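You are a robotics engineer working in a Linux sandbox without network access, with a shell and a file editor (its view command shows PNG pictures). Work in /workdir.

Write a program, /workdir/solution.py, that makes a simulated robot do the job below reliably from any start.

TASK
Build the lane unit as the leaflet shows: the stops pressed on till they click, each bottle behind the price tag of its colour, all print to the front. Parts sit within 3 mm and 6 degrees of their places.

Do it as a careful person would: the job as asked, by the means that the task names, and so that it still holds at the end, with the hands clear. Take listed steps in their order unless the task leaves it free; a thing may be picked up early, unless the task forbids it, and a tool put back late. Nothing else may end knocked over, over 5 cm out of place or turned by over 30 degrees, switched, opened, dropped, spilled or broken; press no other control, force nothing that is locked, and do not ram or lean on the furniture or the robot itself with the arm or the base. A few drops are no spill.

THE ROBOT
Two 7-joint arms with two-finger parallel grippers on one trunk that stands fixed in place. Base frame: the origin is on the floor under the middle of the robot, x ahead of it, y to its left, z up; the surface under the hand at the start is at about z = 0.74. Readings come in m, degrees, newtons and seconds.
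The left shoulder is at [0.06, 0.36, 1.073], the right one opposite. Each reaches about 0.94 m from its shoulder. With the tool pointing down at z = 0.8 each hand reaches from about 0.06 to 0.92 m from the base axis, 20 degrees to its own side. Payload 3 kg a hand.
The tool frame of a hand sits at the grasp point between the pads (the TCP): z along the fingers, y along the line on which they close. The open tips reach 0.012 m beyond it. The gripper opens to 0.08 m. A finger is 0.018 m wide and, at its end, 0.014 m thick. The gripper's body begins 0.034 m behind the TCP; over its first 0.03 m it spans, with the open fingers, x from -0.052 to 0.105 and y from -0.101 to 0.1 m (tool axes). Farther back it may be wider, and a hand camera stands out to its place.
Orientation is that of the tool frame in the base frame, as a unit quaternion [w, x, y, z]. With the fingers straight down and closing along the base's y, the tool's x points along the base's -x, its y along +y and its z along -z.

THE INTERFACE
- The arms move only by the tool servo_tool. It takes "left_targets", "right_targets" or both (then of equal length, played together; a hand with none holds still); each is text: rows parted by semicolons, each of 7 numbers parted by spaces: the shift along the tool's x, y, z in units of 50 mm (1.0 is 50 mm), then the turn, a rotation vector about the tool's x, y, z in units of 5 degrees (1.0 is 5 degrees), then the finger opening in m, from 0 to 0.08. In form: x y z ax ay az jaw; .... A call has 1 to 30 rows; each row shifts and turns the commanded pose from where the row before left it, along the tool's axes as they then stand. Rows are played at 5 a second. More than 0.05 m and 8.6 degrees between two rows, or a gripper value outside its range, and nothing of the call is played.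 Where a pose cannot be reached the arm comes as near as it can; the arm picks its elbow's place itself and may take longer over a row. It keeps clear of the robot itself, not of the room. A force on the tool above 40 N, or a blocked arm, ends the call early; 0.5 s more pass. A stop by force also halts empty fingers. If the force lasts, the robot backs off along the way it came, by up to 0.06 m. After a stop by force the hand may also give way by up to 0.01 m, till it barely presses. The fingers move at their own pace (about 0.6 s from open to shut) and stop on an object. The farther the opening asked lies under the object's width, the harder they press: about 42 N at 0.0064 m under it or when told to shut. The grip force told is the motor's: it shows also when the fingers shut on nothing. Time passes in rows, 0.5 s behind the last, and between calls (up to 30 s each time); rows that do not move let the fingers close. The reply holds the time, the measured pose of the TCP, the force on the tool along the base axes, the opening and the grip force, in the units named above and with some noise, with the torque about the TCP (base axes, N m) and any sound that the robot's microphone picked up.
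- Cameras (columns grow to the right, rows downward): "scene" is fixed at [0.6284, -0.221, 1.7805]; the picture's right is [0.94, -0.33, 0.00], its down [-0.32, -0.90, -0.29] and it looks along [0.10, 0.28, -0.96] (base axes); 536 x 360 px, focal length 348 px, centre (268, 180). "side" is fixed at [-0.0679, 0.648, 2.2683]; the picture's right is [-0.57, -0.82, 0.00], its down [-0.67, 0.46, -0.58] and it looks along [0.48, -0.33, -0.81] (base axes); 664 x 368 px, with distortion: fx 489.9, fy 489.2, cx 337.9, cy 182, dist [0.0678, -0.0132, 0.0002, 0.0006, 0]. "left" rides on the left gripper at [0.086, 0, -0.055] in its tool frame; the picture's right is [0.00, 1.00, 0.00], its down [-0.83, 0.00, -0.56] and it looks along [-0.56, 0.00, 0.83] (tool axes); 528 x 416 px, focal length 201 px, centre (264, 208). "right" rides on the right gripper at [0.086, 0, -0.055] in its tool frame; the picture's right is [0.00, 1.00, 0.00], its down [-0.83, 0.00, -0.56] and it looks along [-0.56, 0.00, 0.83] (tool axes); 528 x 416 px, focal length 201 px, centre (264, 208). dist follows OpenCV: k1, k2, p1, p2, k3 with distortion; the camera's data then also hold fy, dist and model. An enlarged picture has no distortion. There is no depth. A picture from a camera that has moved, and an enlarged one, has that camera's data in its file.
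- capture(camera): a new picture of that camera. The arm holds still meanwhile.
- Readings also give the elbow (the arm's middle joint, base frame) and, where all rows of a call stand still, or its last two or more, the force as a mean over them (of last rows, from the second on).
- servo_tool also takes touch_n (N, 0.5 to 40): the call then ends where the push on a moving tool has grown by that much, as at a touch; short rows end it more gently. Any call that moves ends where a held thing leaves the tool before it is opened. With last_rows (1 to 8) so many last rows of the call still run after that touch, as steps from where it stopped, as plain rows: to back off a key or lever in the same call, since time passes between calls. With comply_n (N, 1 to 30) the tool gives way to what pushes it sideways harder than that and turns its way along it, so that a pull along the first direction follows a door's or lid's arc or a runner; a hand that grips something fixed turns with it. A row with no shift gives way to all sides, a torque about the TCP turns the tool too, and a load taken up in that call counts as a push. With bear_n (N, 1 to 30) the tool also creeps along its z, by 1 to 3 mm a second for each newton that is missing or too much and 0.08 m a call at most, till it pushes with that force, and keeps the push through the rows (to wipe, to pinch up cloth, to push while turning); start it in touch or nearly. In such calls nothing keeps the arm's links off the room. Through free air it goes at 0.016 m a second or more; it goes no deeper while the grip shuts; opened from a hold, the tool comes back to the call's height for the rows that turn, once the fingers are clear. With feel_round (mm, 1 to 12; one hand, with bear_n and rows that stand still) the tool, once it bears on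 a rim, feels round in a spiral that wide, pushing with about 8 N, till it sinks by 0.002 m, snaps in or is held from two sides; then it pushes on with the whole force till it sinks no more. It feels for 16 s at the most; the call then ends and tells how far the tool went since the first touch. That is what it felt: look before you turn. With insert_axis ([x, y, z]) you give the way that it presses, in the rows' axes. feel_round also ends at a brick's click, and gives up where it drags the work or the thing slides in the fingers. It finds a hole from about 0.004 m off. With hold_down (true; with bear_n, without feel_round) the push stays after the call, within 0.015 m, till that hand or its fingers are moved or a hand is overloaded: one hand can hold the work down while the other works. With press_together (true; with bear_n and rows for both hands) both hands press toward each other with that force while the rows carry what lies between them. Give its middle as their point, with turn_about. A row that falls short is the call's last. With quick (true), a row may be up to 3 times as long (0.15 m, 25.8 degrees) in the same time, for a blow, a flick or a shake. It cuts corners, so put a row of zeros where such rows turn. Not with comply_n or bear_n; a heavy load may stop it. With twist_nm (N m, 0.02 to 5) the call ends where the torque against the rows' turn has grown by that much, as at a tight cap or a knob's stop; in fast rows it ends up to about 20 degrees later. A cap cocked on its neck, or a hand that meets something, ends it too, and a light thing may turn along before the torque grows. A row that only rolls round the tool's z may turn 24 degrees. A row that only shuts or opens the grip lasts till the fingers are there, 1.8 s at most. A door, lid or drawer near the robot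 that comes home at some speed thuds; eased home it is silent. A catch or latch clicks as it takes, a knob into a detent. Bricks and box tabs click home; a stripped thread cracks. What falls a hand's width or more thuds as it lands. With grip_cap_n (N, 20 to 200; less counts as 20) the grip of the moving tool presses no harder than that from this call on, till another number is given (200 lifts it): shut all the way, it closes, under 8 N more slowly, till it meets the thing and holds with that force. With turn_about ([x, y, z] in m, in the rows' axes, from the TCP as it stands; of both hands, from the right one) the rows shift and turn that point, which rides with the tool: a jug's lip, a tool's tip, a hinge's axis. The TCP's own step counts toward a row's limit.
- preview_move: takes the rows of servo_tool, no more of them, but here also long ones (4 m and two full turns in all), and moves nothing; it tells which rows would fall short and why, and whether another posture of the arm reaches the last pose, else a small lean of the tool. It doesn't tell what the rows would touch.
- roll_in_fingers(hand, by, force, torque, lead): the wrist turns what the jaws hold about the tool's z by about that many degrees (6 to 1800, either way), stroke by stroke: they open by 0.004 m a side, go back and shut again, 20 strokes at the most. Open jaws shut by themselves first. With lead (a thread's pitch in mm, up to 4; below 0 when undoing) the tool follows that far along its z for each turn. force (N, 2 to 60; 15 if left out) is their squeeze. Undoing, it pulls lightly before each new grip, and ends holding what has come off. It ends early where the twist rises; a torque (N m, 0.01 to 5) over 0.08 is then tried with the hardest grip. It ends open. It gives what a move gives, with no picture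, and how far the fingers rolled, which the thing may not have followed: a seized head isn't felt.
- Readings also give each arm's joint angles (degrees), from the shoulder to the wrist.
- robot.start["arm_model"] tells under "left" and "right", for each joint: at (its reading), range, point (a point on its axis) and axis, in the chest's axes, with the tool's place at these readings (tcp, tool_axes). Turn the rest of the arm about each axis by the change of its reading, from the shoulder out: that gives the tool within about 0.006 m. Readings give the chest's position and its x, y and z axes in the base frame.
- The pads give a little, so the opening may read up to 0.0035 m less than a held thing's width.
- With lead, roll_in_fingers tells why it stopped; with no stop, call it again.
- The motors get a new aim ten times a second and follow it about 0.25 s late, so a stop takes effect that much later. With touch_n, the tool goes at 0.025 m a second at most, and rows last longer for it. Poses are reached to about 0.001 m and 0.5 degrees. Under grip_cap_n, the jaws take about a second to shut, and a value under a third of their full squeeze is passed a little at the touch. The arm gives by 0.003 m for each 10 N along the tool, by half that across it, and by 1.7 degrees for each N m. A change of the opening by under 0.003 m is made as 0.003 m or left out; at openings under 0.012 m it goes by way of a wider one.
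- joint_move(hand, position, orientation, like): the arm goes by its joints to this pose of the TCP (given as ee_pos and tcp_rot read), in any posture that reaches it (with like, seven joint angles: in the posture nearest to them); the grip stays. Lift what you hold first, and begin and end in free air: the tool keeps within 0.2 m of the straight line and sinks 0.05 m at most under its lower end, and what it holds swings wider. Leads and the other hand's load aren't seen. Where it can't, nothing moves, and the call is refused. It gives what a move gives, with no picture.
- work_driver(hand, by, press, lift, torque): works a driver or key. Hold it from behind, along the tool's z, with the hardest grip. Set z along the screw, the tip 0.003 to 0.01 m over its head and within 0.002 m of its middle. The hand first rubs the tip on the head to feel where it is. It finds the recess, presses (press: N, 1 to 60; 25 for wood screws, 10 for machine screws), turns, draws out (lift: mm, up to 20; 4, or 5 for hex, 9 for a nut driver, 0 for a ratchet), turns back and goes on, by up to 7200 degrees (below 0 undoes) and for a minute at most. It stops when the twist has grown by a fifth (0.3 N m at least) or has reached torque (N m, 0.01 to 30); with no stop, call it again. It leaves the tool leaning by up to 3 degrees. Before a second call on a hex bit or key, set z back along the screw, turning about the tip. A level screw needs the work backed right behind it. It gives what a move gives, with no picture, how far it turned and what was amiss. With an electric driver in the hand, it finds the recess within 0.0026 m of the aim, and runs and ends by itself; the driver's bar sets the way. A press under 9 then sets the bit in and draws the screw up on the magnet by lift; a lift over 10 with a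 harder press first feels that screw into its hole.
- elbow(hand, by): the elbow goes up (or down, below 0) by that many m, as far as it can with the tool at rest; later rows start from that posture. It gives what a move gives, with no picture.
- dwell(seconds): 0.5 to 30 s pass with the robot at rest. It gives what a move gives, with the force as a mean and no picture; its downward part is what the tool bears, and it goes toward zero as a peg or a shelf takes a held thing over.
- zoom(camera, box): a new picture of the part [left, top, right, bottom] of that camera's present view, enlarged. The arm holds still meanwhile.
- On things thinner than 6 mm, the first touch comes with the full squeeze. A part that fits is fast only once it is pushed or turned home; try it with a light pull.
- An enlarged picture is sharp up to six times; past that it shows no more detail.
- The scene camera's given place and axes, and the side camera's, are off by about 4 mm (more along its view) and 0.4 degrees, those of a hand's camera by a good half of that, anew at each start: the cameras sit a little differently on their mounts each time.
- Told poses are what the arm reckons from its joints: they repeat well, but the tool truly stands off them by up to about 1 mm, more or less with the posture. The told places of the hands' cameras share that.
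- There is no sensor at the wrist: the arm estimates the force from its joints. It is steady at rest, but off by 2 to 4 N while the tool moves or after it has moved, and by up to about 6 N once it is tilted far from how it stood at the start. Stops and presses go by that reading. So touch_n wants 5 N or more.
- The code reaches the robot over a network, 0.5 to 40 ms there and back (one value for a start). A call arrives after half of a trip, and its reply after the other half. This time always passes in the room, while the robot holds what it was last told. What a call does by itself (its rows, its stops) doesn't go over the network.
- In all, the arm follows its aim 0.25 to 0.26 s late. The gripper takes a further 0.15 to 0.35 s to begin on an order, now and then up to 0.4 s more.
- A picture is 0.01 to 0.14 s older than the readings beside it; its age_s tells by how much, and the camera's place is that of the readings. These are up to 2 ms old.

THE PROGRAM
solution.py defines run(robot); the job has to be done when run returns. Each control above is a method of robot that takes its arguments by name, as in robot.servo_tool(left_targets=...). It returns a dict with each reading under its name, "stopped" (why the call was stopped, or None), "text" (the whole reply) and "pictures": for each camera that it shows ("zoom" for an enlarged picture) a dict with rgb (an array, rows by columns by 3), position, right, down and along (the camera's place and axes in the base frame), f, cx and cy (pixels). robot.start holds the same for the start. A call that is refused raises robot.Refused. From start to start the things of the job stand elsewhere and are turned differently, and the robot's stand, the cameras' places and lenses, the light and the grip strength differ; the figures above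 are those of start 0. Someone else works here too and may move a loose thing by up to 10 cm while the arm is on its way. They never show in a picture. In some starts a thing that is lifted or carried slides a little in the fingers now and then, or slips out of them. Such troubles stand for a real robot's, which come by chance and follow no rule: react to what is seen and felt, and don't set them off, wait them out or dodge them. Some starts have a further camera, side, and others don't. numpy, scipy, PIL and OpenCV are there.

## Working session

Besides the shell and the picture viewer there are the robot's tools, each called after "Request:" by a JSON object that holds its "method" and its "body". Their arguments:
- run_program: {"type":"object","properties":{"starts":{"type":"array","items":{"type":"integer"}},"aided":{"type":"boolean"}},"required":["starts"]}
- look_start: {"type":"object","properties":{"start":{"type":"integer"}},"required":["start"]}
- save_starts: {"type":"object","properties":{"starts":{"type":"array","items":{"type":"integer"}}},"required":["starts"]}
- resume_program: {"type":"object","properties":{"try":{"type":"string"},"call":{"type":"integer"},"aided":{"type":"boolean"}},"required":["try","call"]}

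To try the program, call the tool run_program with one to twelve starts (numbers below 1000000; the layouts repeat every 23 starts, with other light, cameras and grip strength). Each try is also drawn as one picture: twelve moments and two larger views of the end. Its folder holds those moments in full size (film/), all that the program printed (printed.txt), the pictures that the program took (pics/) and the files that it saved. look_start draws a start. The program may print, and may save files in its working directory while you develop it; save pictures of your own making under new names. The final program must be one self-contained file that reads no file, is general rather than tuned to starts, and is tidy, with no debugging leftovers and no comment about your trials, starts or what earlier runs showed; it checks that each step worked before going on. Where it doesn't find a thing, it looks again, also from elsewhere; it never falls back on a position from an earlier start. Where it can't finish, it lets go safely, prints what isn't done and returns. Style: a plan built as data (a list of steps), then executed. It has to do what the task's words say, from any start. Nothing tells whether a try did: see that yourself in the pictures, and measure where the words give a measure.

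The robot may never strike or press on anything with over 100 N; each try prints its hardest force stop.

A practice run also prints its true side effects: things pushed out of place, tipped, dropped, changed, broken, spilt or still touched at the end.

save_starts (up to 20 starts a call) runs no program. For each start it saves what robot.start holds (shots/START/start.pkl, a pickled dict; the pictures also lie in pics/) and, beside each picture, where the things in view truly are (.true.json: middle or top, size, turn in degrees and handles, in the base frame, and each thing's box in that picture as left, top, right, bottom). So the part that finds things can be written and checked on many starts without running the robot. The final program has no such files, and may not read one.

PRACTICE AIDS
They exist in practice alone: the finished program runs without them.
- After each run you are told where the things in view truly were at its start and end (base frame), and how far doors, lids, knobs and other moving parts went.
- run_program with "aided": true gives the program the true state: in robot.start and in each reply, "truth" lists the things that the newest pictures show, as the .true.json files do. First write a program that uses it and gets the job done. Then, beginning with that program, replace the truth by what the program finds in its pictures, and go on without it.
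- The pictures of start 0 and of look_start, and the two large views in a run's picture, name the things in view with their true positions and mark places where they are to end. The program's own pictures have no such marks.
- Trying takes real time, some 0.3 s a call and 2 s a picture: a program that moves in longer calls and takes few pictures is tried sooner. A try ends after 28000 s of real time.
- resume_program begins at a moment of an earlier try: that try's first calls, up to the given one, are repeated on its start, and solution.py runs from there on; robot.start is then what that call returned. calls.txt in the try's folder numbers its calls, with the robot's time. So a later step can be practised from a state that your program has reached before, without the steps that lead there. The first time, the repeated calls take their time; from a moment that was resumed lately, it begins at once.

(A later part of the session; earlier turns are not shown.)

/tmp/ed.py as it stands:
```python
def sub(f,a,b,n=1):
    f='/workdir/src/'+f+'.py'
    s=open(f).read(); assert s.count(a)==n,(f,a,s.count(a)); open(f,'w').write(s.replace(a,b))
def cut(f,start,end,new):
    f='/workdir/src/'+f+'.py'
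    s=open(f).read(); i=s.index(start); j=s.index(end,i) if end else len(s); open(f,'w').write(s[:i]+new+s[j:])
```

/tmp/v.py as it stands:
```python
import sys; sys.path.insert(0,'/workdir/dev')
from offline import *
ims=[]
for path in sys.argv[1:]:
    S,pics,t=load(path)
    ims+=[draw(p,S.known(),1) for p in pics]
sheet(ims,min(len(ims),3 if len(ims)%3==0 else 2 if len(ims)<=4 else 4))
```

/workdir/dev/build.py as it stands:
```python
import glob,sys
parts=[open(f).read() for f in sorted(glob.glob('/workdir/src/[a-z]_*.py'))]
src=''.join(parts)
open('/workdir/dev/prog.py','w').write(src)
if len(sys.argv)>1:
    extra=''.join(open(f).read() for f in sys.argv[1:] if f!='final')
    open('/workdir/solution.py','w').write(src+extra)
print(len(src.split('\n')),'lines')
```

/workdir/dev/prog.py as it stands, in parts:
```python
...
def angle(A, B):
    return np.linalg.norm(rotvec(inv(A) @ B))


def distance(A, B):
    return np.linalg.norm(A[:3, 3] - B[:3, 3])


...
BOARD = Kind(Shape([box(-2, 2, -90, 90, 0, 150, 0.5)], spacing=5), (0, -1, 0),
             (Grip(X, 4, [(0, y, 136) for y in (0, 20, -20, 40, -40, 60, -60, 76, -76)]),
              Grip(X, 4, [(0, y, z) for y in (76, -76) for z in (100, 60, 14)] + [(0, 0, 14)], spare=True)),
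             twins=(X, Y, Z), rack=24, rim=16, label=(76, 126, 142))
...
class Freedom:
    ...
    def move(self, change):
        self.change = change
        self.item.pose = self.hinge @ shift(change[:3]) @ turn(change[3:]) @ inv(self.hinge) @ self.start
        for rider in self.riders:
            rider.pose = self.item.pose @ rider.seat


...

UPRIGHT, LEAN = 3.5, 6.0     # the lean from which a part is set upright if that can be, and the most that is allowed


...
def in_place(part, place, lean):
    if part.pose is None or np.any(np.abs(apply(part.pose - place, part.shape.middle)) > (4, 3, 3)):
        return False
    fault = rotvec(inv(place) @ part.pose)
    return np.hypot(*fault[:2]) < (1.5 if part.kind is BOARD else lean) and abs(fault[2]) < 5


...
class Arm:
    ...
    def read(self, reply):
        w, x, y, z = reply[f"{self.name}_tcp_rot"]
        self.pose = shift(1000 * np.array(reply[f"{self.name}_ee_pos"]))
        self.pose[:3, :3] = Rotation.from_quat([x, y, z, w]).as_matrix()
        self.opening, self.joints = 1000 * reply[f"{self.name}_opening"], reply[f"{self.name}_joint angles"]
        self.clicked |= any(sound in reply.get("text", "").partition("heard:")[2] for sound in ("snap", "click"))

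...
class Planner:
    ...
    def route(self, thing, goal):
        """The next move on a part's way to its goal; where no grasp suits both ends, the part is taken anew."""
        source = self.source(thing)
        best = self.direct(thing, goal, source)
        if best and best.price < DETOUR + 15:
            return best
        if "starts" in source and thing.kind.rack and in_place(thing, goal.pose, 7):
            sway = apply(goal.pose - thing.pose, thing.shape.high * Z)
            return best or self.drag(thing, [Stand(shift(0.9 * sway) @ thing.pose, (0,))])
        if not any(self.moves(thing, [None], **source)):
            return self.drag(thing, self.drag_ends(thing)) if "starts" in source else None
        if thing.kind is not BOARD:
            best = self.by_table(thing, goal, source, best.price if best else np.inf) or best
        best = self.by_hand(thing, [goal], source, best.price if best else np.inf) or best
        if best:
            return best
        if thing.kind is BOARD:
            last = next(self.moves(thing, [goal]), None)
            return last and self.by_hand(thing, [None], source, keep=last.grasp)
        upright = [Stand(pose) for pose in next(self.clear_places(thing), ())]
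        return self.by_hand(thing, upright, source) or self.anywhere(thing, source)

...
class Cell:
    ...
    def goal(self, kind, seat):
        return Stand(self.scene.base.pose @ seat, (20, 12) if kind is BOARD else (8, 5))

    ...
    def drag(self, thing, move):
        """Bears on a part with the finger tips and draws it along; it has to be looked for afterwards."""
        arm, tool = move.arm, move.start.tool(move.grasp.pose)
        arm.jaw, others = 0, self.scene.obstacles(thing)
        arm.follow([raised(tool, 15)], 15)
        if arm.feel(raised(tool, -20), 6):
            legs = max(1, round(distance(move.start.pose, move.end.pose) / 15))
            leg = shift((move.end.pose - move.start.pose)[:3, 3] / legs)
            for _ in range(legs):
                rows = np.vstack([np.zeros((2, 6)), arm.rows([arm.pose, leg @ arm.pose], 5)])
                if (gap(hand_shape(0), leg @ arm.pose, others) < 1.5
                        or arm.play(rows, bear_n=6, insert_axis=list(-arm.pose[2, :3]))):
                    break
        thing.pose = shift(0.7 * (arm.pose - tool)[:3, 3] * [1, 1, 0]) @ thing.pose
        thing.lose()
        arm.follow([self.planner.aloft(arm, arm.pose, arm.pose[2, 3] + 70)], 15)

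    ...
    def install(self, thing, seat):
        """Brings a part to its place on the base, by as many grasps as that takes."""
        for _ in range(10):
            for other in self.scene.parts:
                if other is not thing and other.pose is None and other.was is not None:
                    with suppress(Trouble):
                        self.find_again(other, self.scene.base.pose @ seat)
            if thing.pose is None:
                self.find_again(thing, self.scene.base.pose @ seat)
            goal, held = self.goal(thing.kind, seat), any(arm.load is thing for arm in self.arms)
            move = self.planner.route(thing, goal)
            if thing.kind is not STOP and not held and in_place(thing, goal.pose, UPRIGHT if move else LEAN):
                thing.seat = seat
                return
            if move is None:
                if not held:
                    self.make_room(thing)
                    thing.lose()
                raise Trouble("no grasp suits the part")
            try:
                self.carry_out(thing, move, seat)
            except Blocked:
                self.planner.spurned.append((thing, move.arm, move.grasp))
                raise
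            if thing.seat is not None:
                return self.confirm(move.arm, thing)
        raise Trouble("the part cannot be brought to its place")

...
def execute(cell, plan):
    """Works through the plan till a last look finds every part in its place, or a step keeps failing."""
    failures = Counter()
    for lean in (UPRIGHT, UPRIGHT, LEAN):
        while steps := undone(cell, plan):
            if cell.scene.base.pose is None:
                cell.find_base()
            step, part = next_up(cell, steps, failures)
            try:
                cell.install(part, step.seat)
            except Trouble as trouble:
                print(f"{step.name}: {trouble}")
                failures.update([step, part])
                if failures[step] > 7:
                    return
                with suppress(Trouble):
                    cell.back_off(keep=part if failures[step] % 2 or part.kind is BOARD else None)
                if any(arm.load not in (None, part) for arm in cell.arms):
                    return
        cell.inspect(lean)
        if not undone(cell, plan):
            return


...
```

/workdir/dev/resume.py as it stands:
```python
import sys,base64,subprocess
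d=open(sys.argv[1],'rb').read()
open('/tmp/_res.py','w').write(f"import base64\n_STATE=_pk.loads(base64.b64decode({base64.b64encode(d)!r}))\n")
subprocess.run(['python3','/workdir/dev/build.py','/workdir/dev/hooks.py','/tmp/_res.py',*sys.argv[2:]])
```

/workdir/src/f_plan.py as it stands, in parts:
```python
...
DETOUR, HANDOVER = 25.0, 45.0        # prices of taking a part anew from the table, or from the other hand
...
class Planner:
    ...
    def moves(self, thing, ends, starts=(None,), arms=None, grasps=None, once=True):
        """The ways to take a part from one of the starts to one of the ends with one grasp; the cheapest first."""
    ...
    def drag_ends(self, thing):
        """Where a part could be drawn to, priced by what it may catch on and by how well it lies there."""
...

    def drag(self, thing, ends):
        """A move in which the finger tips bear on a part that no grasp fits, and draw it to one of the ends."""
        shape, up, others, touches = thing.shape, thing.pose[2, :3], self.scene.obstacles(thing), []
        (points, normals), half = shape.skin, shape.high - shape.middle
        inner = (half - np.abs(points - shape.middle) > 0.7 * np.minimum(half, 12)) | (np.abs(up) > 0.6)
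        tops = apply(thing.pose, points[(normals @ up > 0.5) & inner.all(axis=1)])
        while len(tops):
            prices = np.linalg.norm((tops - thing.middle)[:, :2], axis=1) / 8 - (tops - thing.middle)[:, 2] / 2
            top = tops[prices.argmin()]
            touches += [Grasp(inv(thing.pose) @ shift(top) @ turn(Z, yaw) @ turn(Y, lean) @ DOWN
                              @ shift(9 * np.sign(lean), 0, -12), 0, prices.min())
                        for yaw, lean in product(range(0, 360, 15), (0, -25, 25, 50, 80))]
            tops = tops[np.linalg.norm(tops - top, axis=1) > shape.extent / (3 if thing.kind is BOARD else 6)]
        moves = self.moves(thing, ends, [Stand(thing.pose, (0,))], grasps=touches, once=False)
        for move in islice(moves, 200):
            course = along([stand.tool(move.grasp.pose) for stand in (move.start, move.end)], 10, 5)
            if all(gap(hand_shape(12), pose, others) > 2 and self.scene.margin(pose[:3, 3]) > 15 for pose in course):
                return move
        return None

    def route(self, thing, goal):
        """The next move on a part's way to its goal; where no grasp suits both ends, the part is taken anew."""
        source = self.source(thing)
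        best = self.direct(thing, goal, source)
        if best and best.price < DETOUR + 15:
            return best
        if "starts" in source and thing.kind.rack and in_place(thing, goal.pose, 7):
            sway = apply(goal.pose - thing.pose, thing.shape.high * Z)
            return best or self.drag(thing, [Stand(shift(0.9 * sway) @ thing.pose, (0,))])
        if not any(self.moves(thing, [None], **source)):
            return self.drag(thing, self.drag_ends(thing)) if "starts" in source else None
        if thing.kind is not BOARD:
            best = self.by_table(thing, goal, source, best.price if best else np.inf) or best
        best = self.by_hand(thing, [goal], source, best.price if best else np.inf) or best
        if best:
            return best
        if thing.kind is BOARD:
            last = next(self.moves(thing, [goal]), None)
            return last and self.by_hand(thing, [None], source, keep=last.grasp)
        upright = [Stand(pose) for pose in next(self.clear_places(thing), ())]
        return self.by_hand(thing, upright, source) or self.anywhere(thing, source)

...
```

```bash
cd /workdir; ls runs | tail -3; grep -v "preview" runs/030_start15/log.txt | cut -c1-210 | grep -v "sits .* True" | head -60
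```

```text
029_start5
029_start6
030_start15
[1155] ===== front fence 1452s
[1157]     r t=1644.3 14  (599.8 -450.2 1030.5) F (0.8 -0.1 0.2) op 44.1 j (34 3 -44) 
[1159]     l t=1647.9 15  (684.6 49.8 951.9) F (0.1 -1.8 1.3) op 42.9 j (4 31 25) 
[1162]     l t=1651.3 14  (599.1 450.6 1028.9) F (0.0 -1.6 0.4) op 42.9 j (-18 2 8) 
[1164]     r t=1654.9 15  (683.1 -53.1 948.8) F (-0.6 -0.2 0.0) op 44.1 j (46 31 -24) 
[1167]     r t=1657.5 10  (658.8 -0.4 949.0) F (0.0 0.0 1.9) op 44.1 j (64 35 -37) 
[1168] find fence/pale blue sup 0.93 e 0.90 len 7.3 (724.4 -0.6 753.5)(-0.0 -5.3 -0.0)  ODD 4s 
[1170]     r t=1663.6 6  (660.4 -23.0 961.8) F (0.0 -0.6 0.5) op 44.1 j (58 30 -32) 
[1173]     r t=1667.3 15  (600.7 -451.4 1027.6) F (0.6 -0.9 0.2) op 44.1 j (41 4 -51) 
[1175]     l t=1670.7 14  (699.5 61.1 962.0) F (0.0 -1.2 0.7) op 42.9 j (1 33 26) 
[1178]     l t=1674.1 14  (600.1 450.3 1030.6) F (0.0 -1.0 -0.1) op 42.9 j (-18 2 8) 
[1180]     r t=1677.7 14  (701.2 -63.3 960.1) F (0.7 -0.2 0.8) op 44.1 j (46 34 -28) 
[1181] find fence/pale blue sup 0.90 e 0.86 len 9.4 (725.5 -0.6 754.2)(-0.3 -7.7 -0.1)  ODD 5s 
[1181] ROUTE fence/pale blue right 80 (-1 24 51) w0 lean50 r629 q(-65 52 -67) -> lean50 r547 q(-73 50 -52) DRAG (-85 -31) 3s
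[1183]     r t=1689.9 18  (672.5 50.2 870.9) F (0.7 -0.4 1.3) op 12.0 j (74 53 -42) 
[1186]     r t=1691.3 4  (718.3 23.3 869.6) F (1.4 -0.8 1.9) op 12.0 j (67 56 -40) 
[1187]     r t=1692.6 4  (718.7 24.9 819.5) F (0.5 -0.4 1.3) op 0.0 j (67 62 -40) 
[1188]     r t=1694.2 8 {'touch_n': 6} (718.6 23.9 805.0) F (-0.5 -0.5 2.6) op 0.0 j (66 64 -40) stopped in row 6 (right hand): TOUCH
[1189]     r t=1695.8 5 {'bear_n': 6} (703.9 18.6 802.6) F (0.7 -0.4 1.0) op 0.0 j (68 62 -41) 
[1190]     r t=1697.3 5  (703.6 18.2 872.4) F (1.0 -0.4 0.5) op 0.0 j (70 54 -42) 
[1192]     r t=1703.9 30  (605.6 -416.4 1029.6) F (0.1 -0.6 0.0) op 0.0 j (68 10 -74) 
[1193]     r t=1705.0 3  (598.7 -449.3 1029.5) F (1.0 0.4 0.9) op 0.0 j (64 8 -76) 
[1195]     l t=1708.6 15  (671.8 46.3 950.9) F (1.1 -0.3 0.4) op 42.9 j (6 29 23) 
[1198]     l t=1712.0 14  (600.3 450.8 1030.4) F (0.4 -1.1 -0.4) op 42.9 j (-15 2 6) 
[1200]     r t=1715.4 14  (674.8 -55.8 950.0) F (-0.5 -0.2 1.7) op 0.0 j (61 34 -40) 
[1203]     r t=1717.9 10  (648.4 -3.6 950.0) F (0.1 -0.1 1.3) op 0.0 j (78 42 -54) 
[1204] find fence/pale blue sup 0.92 e 0.89 len 7.2 (724.4 -0.4 753.4)(-0.1 -5.2 -0.1)  ODD 4s 
[1206]     r t=1723.8 6  (661.2 -23.8 962.0) F (0.2 -0.6 1.4) op 0.0 j (71 37 -49) 
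[1209]     r t=1727.4 15  (597.9 -450.5 1028.7) F (0.2 -0.5 1.4) op 0.0 j (68 11 -80) 
[1210] joint_move right (-7 2 -3 122 0 56 -10) None
[1210] SWING right (68 11 -80 122 14 57 -20)(597.9 -450.5 1028.7)(0.2 179.8 0.4) (-7 2 -3 122 0 56 -10)
[1212]     l t=1733.9 14  (701.0 61.7 961.9) F (0.8 -0.4 0.6) op 42.9 j (3 33 25) 
[1215]     l t=1737.3 14  (600.4 450.8 1029.7) F (-0.1 -1.1 0.8) op 42.9 j (-16 2 7) 
[1217]     r t=1740.9 14  (700.1 -62.6 960.5) F (0.7 0.0 1.3) op 0.0 j (8 32 18) 
[1218] find fence/pale blue sup 0.91 e 0.88 len 7.8 (725.2 -0.3 754.1)(-0.1 -7.2 0.1)  ODD 4s 
[1218] ROUTE fence/pale blue right 93 (-1 24 51) w0 lean50 r629 q(-65 52 -67) -> lean50 r547 q(-73 50 -52) DRAG (-85 -31) 2s
[1220]     r t=1752.2 18  (672.1 50.4 870.5) F (-1.1 -0.7 1.9) op 12.0 j (38 45 4) 
[1223]     r t=1753.5 4  (718.6 24.1 869.2) F (0.7 -0.7 1.4) op 12.0 j (35 48 3) 
[1224]     r t=1754.9 4  (717.3 24.8 819.8) F (-0.2 -0.1 1.2) op 0.0 j (36 53 2) 
[1225]     r t=1756.5 8 {'touch_n': 6} (717.6 24.0 805.0) F (0.0 0.1 2.2) op 0.0 j (36 55 2) stopped in row 6 (right hand): TOUCH
[1226]     r t=1758.0 5 {'bear_n': 6} (703.8 18.9 802.8) F (1.2 -0.3 1.9) op 0.0 j (36 53 1) 
[1227]     r t=1759.6 5  (703.9 19.1 872.0) F (0.1 -0.2 0.2) op 0.0 j (36 45 3) 
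[1229]     r t=1766.2 30  (606.7 -416.4 1031.1) F (0.2 0.1 0.6) op 0.0 j (7 3 -12) 
[1230]     r t=1767.3 3  (598.9 -449.9 1030.8) F (-0.2 -0.6 -0.7) op 0.0 j (5 2 -14) 
[1232]     l t=1770.7 14  (671.7 47.4 949.0) F (0.1 -1.2 1.3) op 42.9 j (7 29 22) 
[1235]     l t=1774.3 15  (599.6 450.5 1031.3) F (0.9 -1.1 -0.2) op 42.9 j (-14 2 4) 
[1237]     r t=1777.9 15  (673.6 -54.9 949.7) F (0.6 -0.6 1.9) op 0.0 j (21 27 5) 
[1240]     r t=1780.5 10  (649.1 -4.2 950.9) F (0.3 -1.0 0.5) op 0.0 j (40 28 -9) 
[1241] find fence/pale blue sup 0.93 e 0.90 len 7.3 (725.1 -0.4 753.9)(0.0 -1.3 0.0)  ODD 4s 
[1243]     r t=1786.6 6  (661.3 -22.9 961.8) F (-0.1 -0.4 1.6) op 0.0 j (33 26 -4) 
[1246]     r t=1790.2 15  (602.1 -450.4 1031.3) F (-0.6 0.2 0.7) op 0.0 j (10 3 -19) 
[1248]     l t=1793.7 14  (702.1 61.5 963.3) F (0.4 -0.4 0.6) op 42.9 j (4 33 24) 
[1251]     l t=1797.1 14  (600.3 451.2 1030.1) F (0.8 -0.7 0.2) op 42.9 j (-15 2 6) 
[1253]     r t=1800.5 14  (702.3 -62.7 962.9) F (1.4 -0.6 1.5) op 0.0 j (24 30 0) 
[1254] find fence/pale blue sup 0.93 e 0.90 len 7.7 (724.1 -0.6 753.0)(-0.1 0.5 -0.0)  ODD 4s 
[1254] ROUTE fence/pale blue right 33 (-10 67 47) w0 lean80 r629 q(-108 60 -42) -> lean80 r629 q(-108 60 -42) DRAG (-0 0) 1s
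[1256]     r t=1810.0 14  (599.5 -450.4 1029.3) F (-0.1 -0.9 1.3) op 0.0 j (9 3 -19) 
[1258]     l t=1814.1 14  (718.7 48.3 1009.7) F (0.0 -1.1 0.0) op 42.9 j (7 32 22) 
[1261]     l t=1818.3 14  (599.7 448.8 1030.1) F (1.2 -0.4 -0.5) op 42.9 j (-15 2 6) 
[1263]     r t=1821.8 14  (720.0 -47.7 1007.9) F (0.4 -0.7 1.0) op 0.0 j (27 30 -2) 
```

```bash
cd /workdir; cat > /tmp/e6.py <<'E'
exec(open('/tmp/ed.py').read())
sub('f_plan','''        if "starts" in source and thing.kind.rack and in_place(thing, goal.pose, 7):
''','''        slotted = thing.kind.rack and distance(thing.pose, goal.pose) < 3 and angle(thing.pose, goal.pose) < 10
        if slotted and "starts" in source:
''')
E
python3 /tmp/e6.py; python3 dev/build.py; python3 dev/resume.py runs/029_start15/state1155.pkl
```

```text
2086 lines
2086 lines
```

Request:
{"method": "resume_program", "body": {"try": "029_start15", "call": 1155}}

```text
start 15: the program ran to its end; ended at 1956 s after 186 calls; force stops 0; side effects: none; picture: runs/031_start15/film.png
truly, at the start (base frame, m): lane divider middle [0.665, 0.337, 0.77], turned -90.0 degrees; lane divider middle [0.665, 0.292, 0.77], turned -90.0 degrees; lane divider middle [0.665, 0.247, 0.77], turned -90.0 degrees; lane divider middle [0.665, 0.202, 0.77], turned -90.0 degrees; front fence middle [0.802, 0.28, 0.764], turned -90.0 degrees; back board middle [0.868, 0.28, 0.821], turned -90.0 degrees; price tag middle [0.745, -0.36, 0.763], turned -90.0 degrees; small shampoo bottle middle [0.931, -0.266, 0.791], turned -69.0 degrees; price tag middle [0.745, -0.21, 0.763], turned -90.0 degrees; small conditioner bottle middle [0.955, -0.354, 0.791], turned -52.0 degrees; price tag middle [0.745, -0.285, 0.763], turned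 -90.0 degrees; small conditioner bottle middle [0.814, -0.226, 0.791], turned -85.0 degrees; lane stop middle [0.616, -0.161, 0.77], turned -94.0 degrees; lane stop middle [0.679, -0.225, 0.77], turned -63.0 degrees; lane stop middle [0.598, -0.241, 0.755], turned -148.0 degrees; lane unit base middle [0.765, 0.0, 0.755], turned -90.0 degrees
truly, at the end (base frame, m): lane divider middle [0.778, 0.027, 0.778], turned -90.0 degrees; lane divider middle [0.778, -0.028, 0.778], turned -90.0 degrees; lane divider middle [0.779, 0.084, 0.778], turned -90.0 degrees; lane divider middle [0.778, -0.084, 0.778], turned -90.0 degrees; front fence middle [0.724, 0.0, 0.772], turned -90.0 degrees; back board middle [0.832, 0.0, 0.829], turned -90.0 degrees; price tag middle [0.698, 0.056, 0.771], turned -90.0 degrees; small shampoo bottle middle [0.744, 0.057, 0.805], turned -90.0 degrees; price tag middle [0.698, 0.0, 0.771], turned -90.0 degrees; small conditioner bottle middle [0.743, 0.0, 0.805], turned -90.0 degrees; price tag middle [0.698, -0.057, 0.771], turned -90.0 degrees; small conditioner bottle middle [0.744, -0.056, 0.805], turned -90.0 degrees; lane stop middle [0.774, -0.056, 0.784], turned -90.0 degrees; lane stop middle [0.774, 0.056, 0.784], turned -90.0 degrees; lane stop middle [0.774, 0.0, 0.784], turned -90.0 degrees
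The lane unit is built.
```

```bash
cd /workdir; grep -E "find|ROUTE|touch_n|bear_n|sits fence|TROUBLE|check" runs/031_start15/log.txt | cut -c1-210 | head -60
```

```text
[1168] find fence/pale blue sup 0.90 e 0.86 len 7.3 (724.0 -0.3 753.2)(0.2 -4.6 0.1)  ODD 3s 
[1181] find fence/pale blue sup 0.90 e 0.86 len 7.5 (724.2 -0.7 754.2)(-0.3 -5.7 -0.2)  ODD 4s 
[1181] ROUTE fence/pale blue left 29 (-8 -70 48) w0 lean80 r666 q(91 73 -52) -> lean80 r669 q(91 73 -53) DRAG (3 0) 2s
[1191]     l t=1699.5 7 {'touch_n': 6} (715.0 -71.2 801.5) F (0.7 -1.1 1.1) op 0.0 j (35 69 18) stopped in row 6 (left hand): TOUCH
[1203] find fence/pale blue sup 0.93 e 0.92 len 7.3 (724.3 -0.7 754.0)(-0.1 -5.9 0.0)  ODD 4s 
[1216] find fence/pale blue sup 0.93 e 0.91 len 7.6 (724.4 -0.7 754.5)(-0.2 -6.5 -0.1)  ODD 4s 
[1216] ROUTE fence/pale blue left 29 (-8 -70 48) w0 lean80 r666 q(91 73 -52) -> lean80 r669 q(91 73 -53) DRAG (3 0) 2s
[1226]     l t=1758.2 8 {'touch_n': 6} (715.1 -70.1 801.6) F (1.3 -0.4 1.2) op 0.0 j (25 73 34) stopped in row 6 (left hand): TOUCH
[1239] find fence/pale blue sup 0.84 e 0.78 len 7.4 (724.0 -1.3 755.6)(-0.4 -7.1 -0.1)  ODD 4s 
[1252] find fence/pale blue sup 0.75 e 0.69 len 10.7 (725.2 0.6 756.8)(2.7 -8.0 0.2)  ODD 4s 
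[1252] ROUTE fence/pale blue right 96 (-0 25 51) w0 lean50 r627 q(-65 52 -67) -> lean50 r562 q(-69 52 -55) DRAG (-90 0) 2s
[1259]     r t=1812.3 7 {'touch_n': 6} (718.1 23.5 804.9) F (0.4 -1.4 1.9) op 0.0 j (68 65 -43) stopped in row 6 (right hand): TOUCH
[1260]     r t=1814.0 6 {'bear_n': 6} (702.6 23.4 802.9) F (0.6 -1.1 3.6) op 0.0 j (71 64 -44) 
[1278] find fence/pale blue sup 0.86 e 0.78 len 6.9 (724.2 -0.3 753.2)(-0.0 4.1 0.1)  ODD 4s 
[1293] find fence/pale blue sup 0.86 e 0.79 len 7.5 (723.7 -0.6 754.0)(-0.2 4.3 -0.1)  ODD 4s 
[1293] ROUTE fence/pale blue right 36 (-11 67 46) w0 lean80 r630 q(-108 60 -43) -> lean80 r629 q(-108 60 -42) DRAG (-2 0) 2s
[1300]     r t=1885.3 7 {'touch_n': 6} (713.2 66.5 800.5) F (1.0 -1.5 3.4) op 0.0 j (50 63 -9) stopped in row 5 (right hand): TOUCH
[1301]     r t=1886.4 3 {'bear_n': 6} (711.0 66.2 800.4) F (1.6 -2.7 6.8) op 0.0 j (50 63 -9) 
[1316] find fence/pale blue sup 0.94 e 0.92 len 7.1 (723.8 -0.4 754.2)(-0.1 -1.1 -0.0)  ODD 3s 
[1329] find fence/pale blue sup 0.93 e 0.92 len 7.7 (723.7 -0.3 754.4)(-0.1 -0.3 0.0)  ODD 4s 
[1329] ROUTE fence/pale blue right 30 (-10 67 47) w0 lean80 r628 q(-108 60 -42) -> lean80 r629 q(-108 60 -42) DRAG (0 -0) 1s
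[1339] sits fence/pale blue True sup 0.84 e 0.76 len 5.0 ->  (-42.3 -0.1 13.8)(-0.0 1.5 0.1) 
```

```bash
cd /workdir; cat > solution.py <<'E'
def run(robot):
    for cam in ("scene", "left", "right"):
        r = robot.capture(camera=cam)
        tr = r["truth"]
        for x in (tr.get("things", []) if isinstance(tr, dict) else tr):
            if "fence" in x["name"] or "divider" in x["name"]:
                print({k: v for k, v in x.items() if k not in ("box", "boxes", "size", "handles")})
        if tr:
            break
E
```

```text
(no output)
```

Request:
{"method": "resume_program", "body": {"try": "029_start15", "call": 1155, "aided": true}}

```text
start 15: the program ran to its end; ended at 1641 s after 1 calls; force stops 0; side effects: none; picture: runs/032_start15/film.png
truly, at the start (base frame, m): lane divider middle [0.665, 0.337, 0.77], turned -90.0 degrees; lane divider middle [0.665, 0.292, 0.77], turned -90.0 degrees; lane divider middle [0.665, 0.247, 0.77], turned -90.0 degrees; lane divider middle [0.665, 0.202, 0.77], turned -90.0 degrees; front fence middle [0.802, 0.28, 0.764], turned -90.0 degrees; back board middle [0.868, 0.28, 0.821], turned -90.0 degrees; price tag middle [0.745, -0.36, 0.763], turned -90.0 degrees; small shampoo bottle middle [0.931, -0.266, 0.791], turned -69.0 degrees; price tag middle [0.745, -0.21, 0.763], turned -90.0 degrees; small conditioner bottle middle [0.955, -0.354, 0.791], turned -52.0 degrees; price tag middle [0.745, -0.285, 0.763], turned -90.0 degrees; small conditioner bottle middle [0.814, -0.226, 0.791], turned -85.0 degrees; lane stop middle [0.616, -0.161, 0.77], turned -94.0 degrees; lane stop middle [0.679, -0.225, 0.77], turned -63.0 degrees; lane stop middle [0.598, -0.241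, 0.755], turned -148.0 degrees; lane unit base middle [0.765, 0.0, 0.755], turned -90.0 degrees
truly, at the end (base frame, m): lane divider middle [0.778, 0.027, 0.778], turned -90.0 degrees; lane divider middle [0.778, -0.028, 0.778], turned -90.0 degrees; lane divider middle [0.779, 0.084, 0.778], turned -90.0 degrees; lane divider middle [0.778, -0.084, 0.778], turned -90.0 degrees; front fence middle [0.723, -0.001, 0.772], turned -90.0 degrees; back board middle [0.832, 0.0, 0.829], turned -90.0 degrees; price tag middle [0.698, 0.056, 0.771], turned -90.0 degrees; small shampoo bottle middle [0.744, 0.057, 0.805], turned -90.0 degrees; price tag middle [0.698, 0.0, 0.771], turned -90.0 degrees; small conditioner bottle middle [0.743, 0.0, 0.805], turned -90.0 degrees; price tag middle [0.698, -0.057, 0.771], turned -90.0 degrees; small conditioner bottle middle [0.744, -0.056, 0.805], turned -90.0 degrees; lane stop middle [0.774, -0.056, 0.784], turned -90.0 degrees; lane stop middle [0.774, 0.056, 0.784], turned -90.0 degrees; lane stop middle [0.774, 0.0, 0.784], turned -90.0 degrees; lane unit base middle [0.765, 0.0, 0.755], turned -90.0 degrees
{'name': 'lane divider', 'centre': [0.778, 0.027, 0.778], 'yaw': -90.0, 'tilt': 0, 'foot_top_z': [0.754, 0.802]}
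{'name': 'lane divider', 'centre': [0.778, -0.028, 0.778], 'yaw': -90.0, 'tilt': 0, 'foot_top_z': [0.754, 0.802]}
{'name': 'lane divider', 'centre': [0.779, 0.084, 0.778], 'yaw': -90.0, 'tilt': 0, 'foot_top_z': [0.754, 0.802]}
{'name': 'lane divider', 'centre': [0.778, -0.084, 0.778], 'yaw': -90.0, 'tilt': 0, 'foot_top_z': [0.754, 0.802]}
{'name': 'front fence', 'centre': [0.723, -0.001, 0.772], 'yaw': -90.0, 'tilt': 6, 'foot_top_z': [0.754, 0.79]}
```

```bash
cd /workdir; cat > /tmp/e7.py <<'E'
exec(open('/tmp/ed.py').read())
cut('f_plan','''        if best and best.price < DETOUR + 15:
''','''        if thing.kind is not BOARD:
            best = self.by_table''','''        if best and best.price < DETOUR + 15 or "starts" in source and in_place(thing, goal.pose, SLOT_LEAN):
            return best
        if not any(self.moves(thing, [None], **source)):
            return self.drag(thing) if "starts" in source else None
''')
sub('f_plan','''    def drag(self, thing, ends):
        """A move in which the finger tips bear on a part that no grasp fits, and draw it to one of the ends."""
''','''    def drag(self, thing):
        """A move in which the finger tips bear on a part that no grasp fits, and draw it to where one does."""
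''')
sub('f_plan','''self.moves(thing, ends, [Stand''','''self.moves(thing, self.drag_ends(thing), [Stand''')
sub('f_plan','''(0, -25, 25, 50, 80))]''','''(0, -25, 25, 50))]''')
sub('g_cell','''legs = max(1, round(distance(move.start.pose, move.end.pose) / 15))''','''legs = round(distance(move.start.pose, move.end.pose) / 15)''')
sub('g_cell','''UPRIGHT if move else LEAN''','''UPRIGHT if move else SLOT_LEAN''')
sub('h_steps','''(UPRIGHT, UPRIGHT, LEAN)''','''(UPRIGHT, UPRIGHT, SLOT_LEAN)''')
sub('d_scene','''UPRIGHT, LEAN = 3.5, 6.0     # the lean from which a part is set upright if that can be, and the most that is allowed
''','''UPRIGHT = 3.5                # a part that leans more is set upright, if the fingers can get at it
SLOT_LEAN = 8.0              # a slot lets a plate lean by nearly 6 degrees, and the pictures may add 2
''')
E
python3 /tmp/e7.py; python3 dev/build.py; sed -n '/def route/,/return self.by_hand(thing, upright/p' src/f_plan.py; python3 dev/resume.py runs/029_start3/state301.pkl
```

```text
2083 lines
    def route(self, thing, goal):
        """The next move on a part's way to its goal; where no grasp suits both ends, the part is taken anew."""
        source = self.source(thing)
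        best = self.direct(thing, goal, source)
        if best and best.price < DETOUR + 15 or "starts" in source and in_place(thing, goal.pose, SLOT_LEAN):
            return best
        if not any(self.moves(thing, [None], **source)):
            return self.drag(thing) if "starts" in source else None
        if thing.kind is not BOARD:
            best = self.by_table(thing, goal, source, best.price if best else np.inf) or best
        best = self.by_hand(thing, [goal], source, best.price if best else np.inf) or best
        if best:
            return best
        if thing.kind is BOARD:
            last = next(self.moves(thing, [goal]), None)
            return last and self.by_hand(thing, [None], source, keep=last.grasp)
        upright = [Stand(pose) for pose in next(self.clear_places(thing), ())]
        return self.by_hand(thing, upright, source) or self.anywhere(thing, source)
2083 lines
```

Request:
{"method": "resume_program", "body": {"try": "029_start3", "call": 301}}

```text
start 3: the program ran to its end; ended at 1017 s after 423 calls; force stops 0; side effects: none; picture: runs/033_start3/film.png
truly, at the start (base frame, m): lane divider middle [0.665, 0.437, 0.77], turned -90.0 degrees; lane divider middle [0.665, 0.392, 0.77], turned -90.0 degrees; lane divider middle [0.665, 0.347, 0.77], turned -90.0 degrees; lane divider middle [0.665, 0.302, 0.77], turned -90.0 degrees; front fence middle [0.802, 0.38, 0.764], turned -90.0 degrees; back board middle [0.868, 0.38, 0.821], turned -90.0 degrees; price tag middle [0.745, -0.26, 0.763], turned -90.0 degrees; small shampoo bottle middle [0.871, -0.19, 0.791], turned -72.0 degrees; price tag middle [0.745, -0.11, 0.763], turned -90.0 degrees; small conditioner bottle middle [0.843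, -0.301, 0.791], turned -110.0 degrees; price tag middle [0.745, -0.185, 0.763], turned -90.0 degrees; small conditioner bottle middle [0.824, -0.082, 0.791], turned 0.0 degrees; lane stop middle [0.644, -0.012, 0.77], turned -81.0 degrees; lane stop middle [0.577, -0.103, 0.77], turned -99.0 degrees; lane stop middle [0.621, -0.296, 0.77], turned -86.0 degrees; lane unit base middle [0.765, 0.1, 0.755], turned -90.0 degrees
truly, at the end (base frame, m): lane divider middle [0.779, 0.016, 0.778], turned -90.0 degrees; lane divider middle [0.778, 0.071, 0.778], turned -90.0 degrees; lane divider middle [0.778, 0.13, 0.778], turned -90.0 degrees; lane divider middle [0.778, 0.183, 0.778], turned -90.0 degrees; front fence middle [0.724, 0.1, 0.772], turned -90.0 degrees; back board middle [0.833, 0.1, 0.829], turned -90.0 degrees; price tag middle [0.698, 0.156, 0.771], turned -90.0 degrees; small shampoo bottle middle [0.745, 0.155, 0.805], turned -90.0 degrees; price tag middle [0.698, 0.099, 0.771], turned -90.0 degrees; small conditioner bottle middle [0.744, 0.1, 0.805], turned -90.0 degrees; price tag middle [0.698, 0.043, 0.771], turned -90.0 degrees; small conditioner bottle middle [0.743, 0.044, 0.805], turned -90.0 degrees; lane stop middle [0.774, 0.156, 0.784], turned -89.0 degrees; lane stop middle [0.774, 0.044, 0.784], turned -89.0 degrees; lane stop middle [0.774, 0.1, 0.784], turned -91.0 degrees
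The lane unit is built.
```

```bash
cd /workdir; grep -E "=====|find|TROUBLE|sits div|ROUTE div" runs/033_start3/log.txt | cut -c1-190 | head -40; python3 dev/resume.py runs/029_start5/state028.pkl
```

```text
[301] ===== middle right divider 397s
[314] find divider/white sup 0.83 e 0.78 len 10.3 (764.7 118.0 761.4)(-12.8 6.2 -0.5)  ODD 3s 
[323] find divider/white sup 0.84 e 0.90 len 9.2 (765.3 117.7 759.1)(-12.3 6.9 -0.4)  ODD 3s 
[323] ROUTE divider/white right 54 (-36 -0 38) w4 lean54 r668 q(-73 41 -92) -> lean60 r632 q(-105 31 -54) final 2s
[362] sits divider/white True sup 0.92 e 0.91 len 7.8 ->  (13.0 -28.1 14.3)(-0.1 0.2 -0.1) 
[362] ===== left divider 479s
[362] ROUTE divider/white left 0 (0 0 38) w4 lean0 r525 q(0 43 6) -> lean0 r655 q(-0 61 14) final 0s
[394] sits divider/white True sup 0.93 e 0.95 len 7.0 ->  (13.3 83.8 14.2)(-0.3 -0.0 -0.1) 
[394] ===== right divider 522s
[394] ROUTE divider/white left 5 (12 0 43) w4 lean20 r482 q(-11 14 -17) -> lean20 r669 q(13 44 35) final 0s
[419] sits divider/white True sup 0.91 e 0.90 len 7.5 ->  (13.5 -83.9 14.2)(-0.1 0.3 0.1) 
[419] ===== orange tag 558s
[446] ===== green tag 596s
[477] ===== yellow tag 643s
[506] ===== front fence 687s
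[557] ===== orange bottle 772s
[584] ===== green bottle 812s
[615] ===== yellow bottle 855s
[654] ===== back board 909s
[710] sits divider/white True sup 0.72 e 0.84 len 3.7 ->  (13.3 -28.4 14.7)(-0.1 0.0 -0.1) 
[710] sits divider/white False sup 0.05 e 0.28 len 3.7 -> sup 0.80 e 0.96 len 3.9 (13.0 27.9 14.8)(-5.3 0.0 0.1) 
[710] sits divider/white True sup 0.90 e 0.95 len 4.5 ->  (13.3 84.2 14.4)(0.4 -0.1 0.1) 
[710] sits divider/white True sup 0.87 e 0.91 len 4.5 ->  (13.6 -84.1 14.4)(-0.4 0.1 -0.1) 
[710] ===== middle left divider 999s
[710] ROUTE divider/white NONE 2s
[716] sits divider/white True sup 0.71 e 0.86 len 3.8 ->  (13.2 -28.5 14.6)(-0.2 0.0 -0.1) 
[716] sits divider/white False sup 0.04 e 0.26 len 3.7 -> sup 0.78 e 0.96 len 3.9 (12.9 27.8 14.7)(-5.4 0.1 0.1) 
[716] sits divider/white True sup 0.88 e 0.92 len 4.5 ->  (13.2 84.2 14.4)(0.3 -0.1 0.1) 
[716] sits divider/white True sup 0.87 e 0.92 len 4.6 ->  (13.8 -84.1 14.2)(-0.3 -0.2 -0.1) 
[716] ===== middle left divider 1018s
[716] ROUTE divider/white NONE 2s
[722] sits divider/white True sup 0.73 e 0.84 len 3.8 ->  (13.3 -28.5 14.5)(-0.2 -0.1 -0.1) 
[722] sits divider/white True sup 0.05 e 0.28 len 3.7 ->  (13.1 27.8 14.7)(-5.5 -0.0 0.1) 
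[722] sits divider/white True sup 0.88 e 0.92 len 4.5 ->  (13.4 84.1 14.3)(0.2 -0.2 0.1) 
[722] sits divider/white True sup 0.88 e 0.93 len 4.5 ->  (13.6 -84.2 14.3)(-0.4 0.0 -0.1) 
2083 lines
```

Request:
{"method": "resume_program", "body": {"try": "029_start5", "call": 28}}

```text
start 5: the program ran to its end; ended at 1430 s after 832 calls; force stops 0; side effects: none; picture: runs/034_start5/film.png
truly, at the start (base frame, m): lane divider middle [0.665, 0.387, 0.77], turned -90.0 degrees; lane divider middle [0.665, 0.342, 0.77], turned -90.0 degrees; lane divider middle [0.665, 0.297, 0.77], turned -90.0 degrees; lane divider middle [0.665, 0.252, 0.77], turned -90.0 degrees; front fence middle [0.802, 0.33, 0.764], turned -90.0 degrees; back board middle [0.868, 0.33, 0.821], turned -90.0 degrees; price tag middle [0.745, -0.31, 0.763], turned -90.0 degrees; small shampoo bottle middle [0.797, -0.238, 0.791], turned -72.0 degrees; price tag middle [0.745, -0.16, 0.763], turned -90.0 degrees; small conditioner bottle middle [0.867, -0.284, 0.791], turned -126.0 degrees; price tag middle [0.745, -0.235, 0.763], turned -90.0 degrees; small conditioner bottle middle [0.823, -0.147, 0.791], turned -55.0 degrees; lane stop middle [0.615, -0.031, 0.755], turned -95.0 degrees; lane stop middle [0.635, -0.192, 0.755], turned 154.0 degrees; lane stop middle [0.583, -0.273, 0.77], turned -77.0 degrees
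truly, at the end (base frame, m): lane divider middle [0.665, 0.387, 0.77], turned -90.0 degrees; lane divider middle [0.665, 0.342, 0.77], turned -90.0 degrees; lane divider middle [0.665, 0.297, 0.77], turned -90.0 degrees; lane divider middle [0.665, 0.252, 0.77], turned -90.0 degrees; front fence middle [0.802, 0.33, 0.764], turned -90.0 degrees; back board middle [0.868, 0.33, 0.821], turned -90.0 degrees; price tag middle [0.745, -0.31, 0.763], turned -90.0 degrees; small shampoo bottle middle [0.797, -0.238, 0.791], turned -72.0 degrees; price tag middle [0.745, -0.16, 0.763], turned -90.0 degrees; small conditioner bottle middle [0.867, -0.284, 0.791], turned -126.0 degrees; price tag middle [0.745, -0.235, 0.763], turned -90.0 degrees; small conditioner bottle middle [0.622, -0.281, 0.791], turned -91.0 degrees; lane stop middle [0.774, 0.05, 0.784], turned -90.0 degrees; lane stop middle [0.765, -0.006, 0.787], turned -87.0 degrees; lane stop middle [0.774, 0.106, 0.784], turned -88.0 degrees
right stop: no grasp suits the part
right stop: the part slipped out of the fingers
right stop: the part is nowhere to be seen
right stop: the part is nowhere to be seen
right stop: the part is nowhere to be seen
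right stop: the part is nowhere to be seen
right stop: the part is nowhere to be seen
right stop: the part is nowhere to be seen
Not done: right stop, left divider, middle left divider, middle right divider, right divider, green tag, yellow tag, orange tag, front fence, green bottle, yellow bottle, orange bottle, back board.
```

```bash
cd /workdir; grep -E "=====|find|TROUBLE|in_hand|ROUTE|check|register" runs/034_start5/log.txt | cut -c1-190 | head -48; ls runs/034_start5/s*find* | head -8
```

```text
[28] ===== right stop 34s
[41] find stop/black sup 0.65 e 0.68 len 20.3 (801.0 -107.7 756.2)(89.9 7.5 1.8)  ODD 5s 
[52] find stop/black sup 0.63 e 0.54 len 18.7 (801.2 -107.8 753.6)(89.6 7.9 1.0)  ODD 5s 
[52] ROUTE stop/black NONE 1s
[57] check bottle/orange sup 0.80 e 0.78 len 6.6 moved (-0.4 -0.5 -0.0)(0.0 -0.0 1.9) 
[67] TROUBLE no grasp suits the part
[67] ===== left stop 87s
[76] find stop/black sup 0.48 e 0.40 len 19.4 (801.2 -107.7 757.0)(89.9 4.3 4.3)   4s 
[76] ROUTE stop/black right 103 (0 6 11) w30 lean15 r692 q(16 65 92) -> lean59 r531 q(84 52 -114) PASS (-13 0 50) w4 4s
[93] in_hand stop/black sup 0.75 e 0.74 len 7.8 slid (2.8 -0.1 -0.1)(0.6 -0.2 -0.2) on base (-135.9 -15.2 134.0)(19.7 22.8 170.1) 
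[100] ROUTE stop/black left 15 (-13 0 50) w4 - -> lean30 r704 q(26 88 -58) final 0s
[108] register True sup 0.78 e 0.78 len 17.7 (764.4 49.8 739.6)(0.0 -0.1 0.1) ['(-0.13 0.03 -1.06 0.03 -0.14 -0.10)'] 
[108] in_hand stop/black sup 0.73 e 0.67 len 5.3 slid (0.3 -0.3 -0.9)(-0.3 0.1 1.1) on base (7.6 55.2 33.3)(0.2 0.4 -1.4) 
[115] ===== middle stop 174s
[115] ROUTE stop/black right 40 (10 0 15) w30 lean30 r518 q(-65 20 98) -> lean45 r608 q(49 67 51) via 3s
[123] check stop/black sup 0.95 e 0.93 len 7.0 moved (0.0 1.3 -1.3)(-0.1 -0.0 -0.0) 
[134] ROUTE stop/black left 3 (-13 0 57) w34 lean5 r549 q(-4 42 -31) -> lean5 r664 q(2 59 26) final 0s
[139] check stop/black sup 0.93 e 0.99 len 5.2 moved (13.7 0.3 -0.0)(0.0 -0.0 -0.2) 
[139] ROUTE stop/black left 3 (-13 0 57) w34 lean5 r561 q(-3 43 -31) -> lean5 r664 q(2 59 26) final 0s
[157] register True sup 0.78 e 0.79 len 16.3 (764.7 49.5 739.6)(0.0 0.0 -0.1) ['(-0.20 -0.70 -1.19 -0.05 -0.09 0.01)'] 
[157] in_hand stop/black sup 0.67 e 0.62 len 5.2 slid (1.7 0.1 -0.5)(0.6 0.0 0.6) on base (6.8 0.0 32.5)(-0.3 0.2 -0.5) 
[166] ===== right stop 237s
[166] ROUTE stop/black right 46 (10 0 15) w30 lean55 r658 q(-30 103 -31) -> lean20 r536 q(25 50 -125) via 3s
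[171] check stop/black sup 0.78 e 0.88 len 6.8 moved (-0.0 0.0 0.2)(-0.4 -0.0 -0.0) 
[183] ROUTE stop/black right 5 (-13 0 57) w34 lean10 r504 q(-15 41 96) -> lean10 r670 q(-6 56 31) final 0s
[188] check stop/black sup 0.62 e 0.72 len 5.0 moved (11.8 -2.5 0.0)(-0.0 -0.0 -11.8) 
[188] ROUTE stop/black right 6 (-13 0 57) w34 lean10 r513 q(-14 44 106) -> lean10 r670 q(-6 56 31) final 0s
[200] TROUBLE the part slipped out of the fingers
[200] ===== right stop 277s
[213] find stop/black LOST None UNFACED  2s 
[219] find stop/black sup 0.32 e 0.25 len 17.4 (771.4 -9.7 754.8)(-3.7 5.2 0.8)  ODD 4s 
[232] find stop/black LOST None UNFACED  2s 
[238] find stop/black sup 0.35 e 0.30 len 18.6 (771.7 -7.2 755.0)(5.4 -2.8 0.2)  ODD 7s 
[251] find stop/black LOST None UNFACED  2s 
[257] find stop/black sup 0.48 e 0.43 len 14.6 (761.9 -14.2 755.0)(-0.2 90.0 0.2)   8s 
[270] find stop/black LOST None UNFACED  2s 
[276] find stop/black sup 0.47 e 0.37 len 8.5 (808.5 4.3 755.0)(68.6 -69.7 68.6)   6s 
[287] find stop/black LOST None UNFACED  2s 
[293] find stop/black sup 0.38 e 0.39 len 19.7 (770.9 -7.3 758.3)(3.7 -1.1 -5.3)  ODD 7s 
[306] find stop/black LOST None UNFACED  2s 
[306] TROUBLE the part is nowhere to be seen
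[306] ===== right stop 424s
[319] find stop/black LOST None UNFACED  2s 
[325] find stop/black sup 0.31 e 0.28 len 17.5 (772.4 -8.3 754.1)(-1.7 2.7 2.8)  ODD 4s 
[338] find stop/black LOST None UNFACED  2s 
[344] find stop/black sup 0.33 e 0.30 len 18.4 (771.9 -8.0 755.1)(3.0 -2.6 1.5)  ODD 7s 
[357] find stop/black sup 0.32 e 0.27 len 14.7 (770.9 -9.1 755.3)(1.5 -2.8 2.4)  ODD 2s 
[363] find stop/black sup 0.39 e 0.31 len 18.8 (756.3 -10.5 767.5)(-102.6 -0.2 -140.2)  ODD 6s 
runs/034_start5/s041_find.pkl
runs/034_start5/s052_find.pkl
runs/034_start5/s076_find.pkl
runs/034_start5/s213_find.pkl
runs/034_start5/s219_find.pkl
runs/034_start5/s232_find.pkl
runs/034_start5/s238_find.pkl
runs/034_start5/s251_find.pkl
```

```bash
cd /workdir; python3 /tmp/v.py runs/034_start5/s213_find.pkl runs/034_start5/s232_find.pkl; awk -F'[][]' '$2>=195 && $2<=201' runs/034_start5/log.txt | cut -c1-220
```

```text
[195]     r t=331.8 1  (615.7 -151.5 797.5) F (-1.4 -0.1 -0.7) op 54.0 j (8 34 14) 
[196]     r t=332.5 1  (615.8 -151.1 797.3) F (-1.4 0.5 0.8) op 54.0 j (10 34 12) 
[197]     r t=334.1 1  (615.7 -151.0 797.2) F (-1.7 0.5 0.5) op 33.2 j (10 34 12) 
[198]     r t=335.6 5 {'touch_n': 18} (615.0 -151.2 816.4) F (0.0 1.1 -3.0) op 33.2 j (16 31 6) 
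[198]   felt False part on base (-145.6 -213.3 19.8)(-0.2 0.1 -71.5) from (-144.9 -213.8 0.4)(0.0 -0.0 -71.5)
[200]     r t=339.6 14  (760.6 -5.9 855.4) F (-1.3 1.5 -0.8) op 23.2 j (14 56 21) stopped in row 14 (right hand): the held thing left the tool
[200] TROUBLE the part slipped out of the fingers
[200] ===== right stop 277s
```

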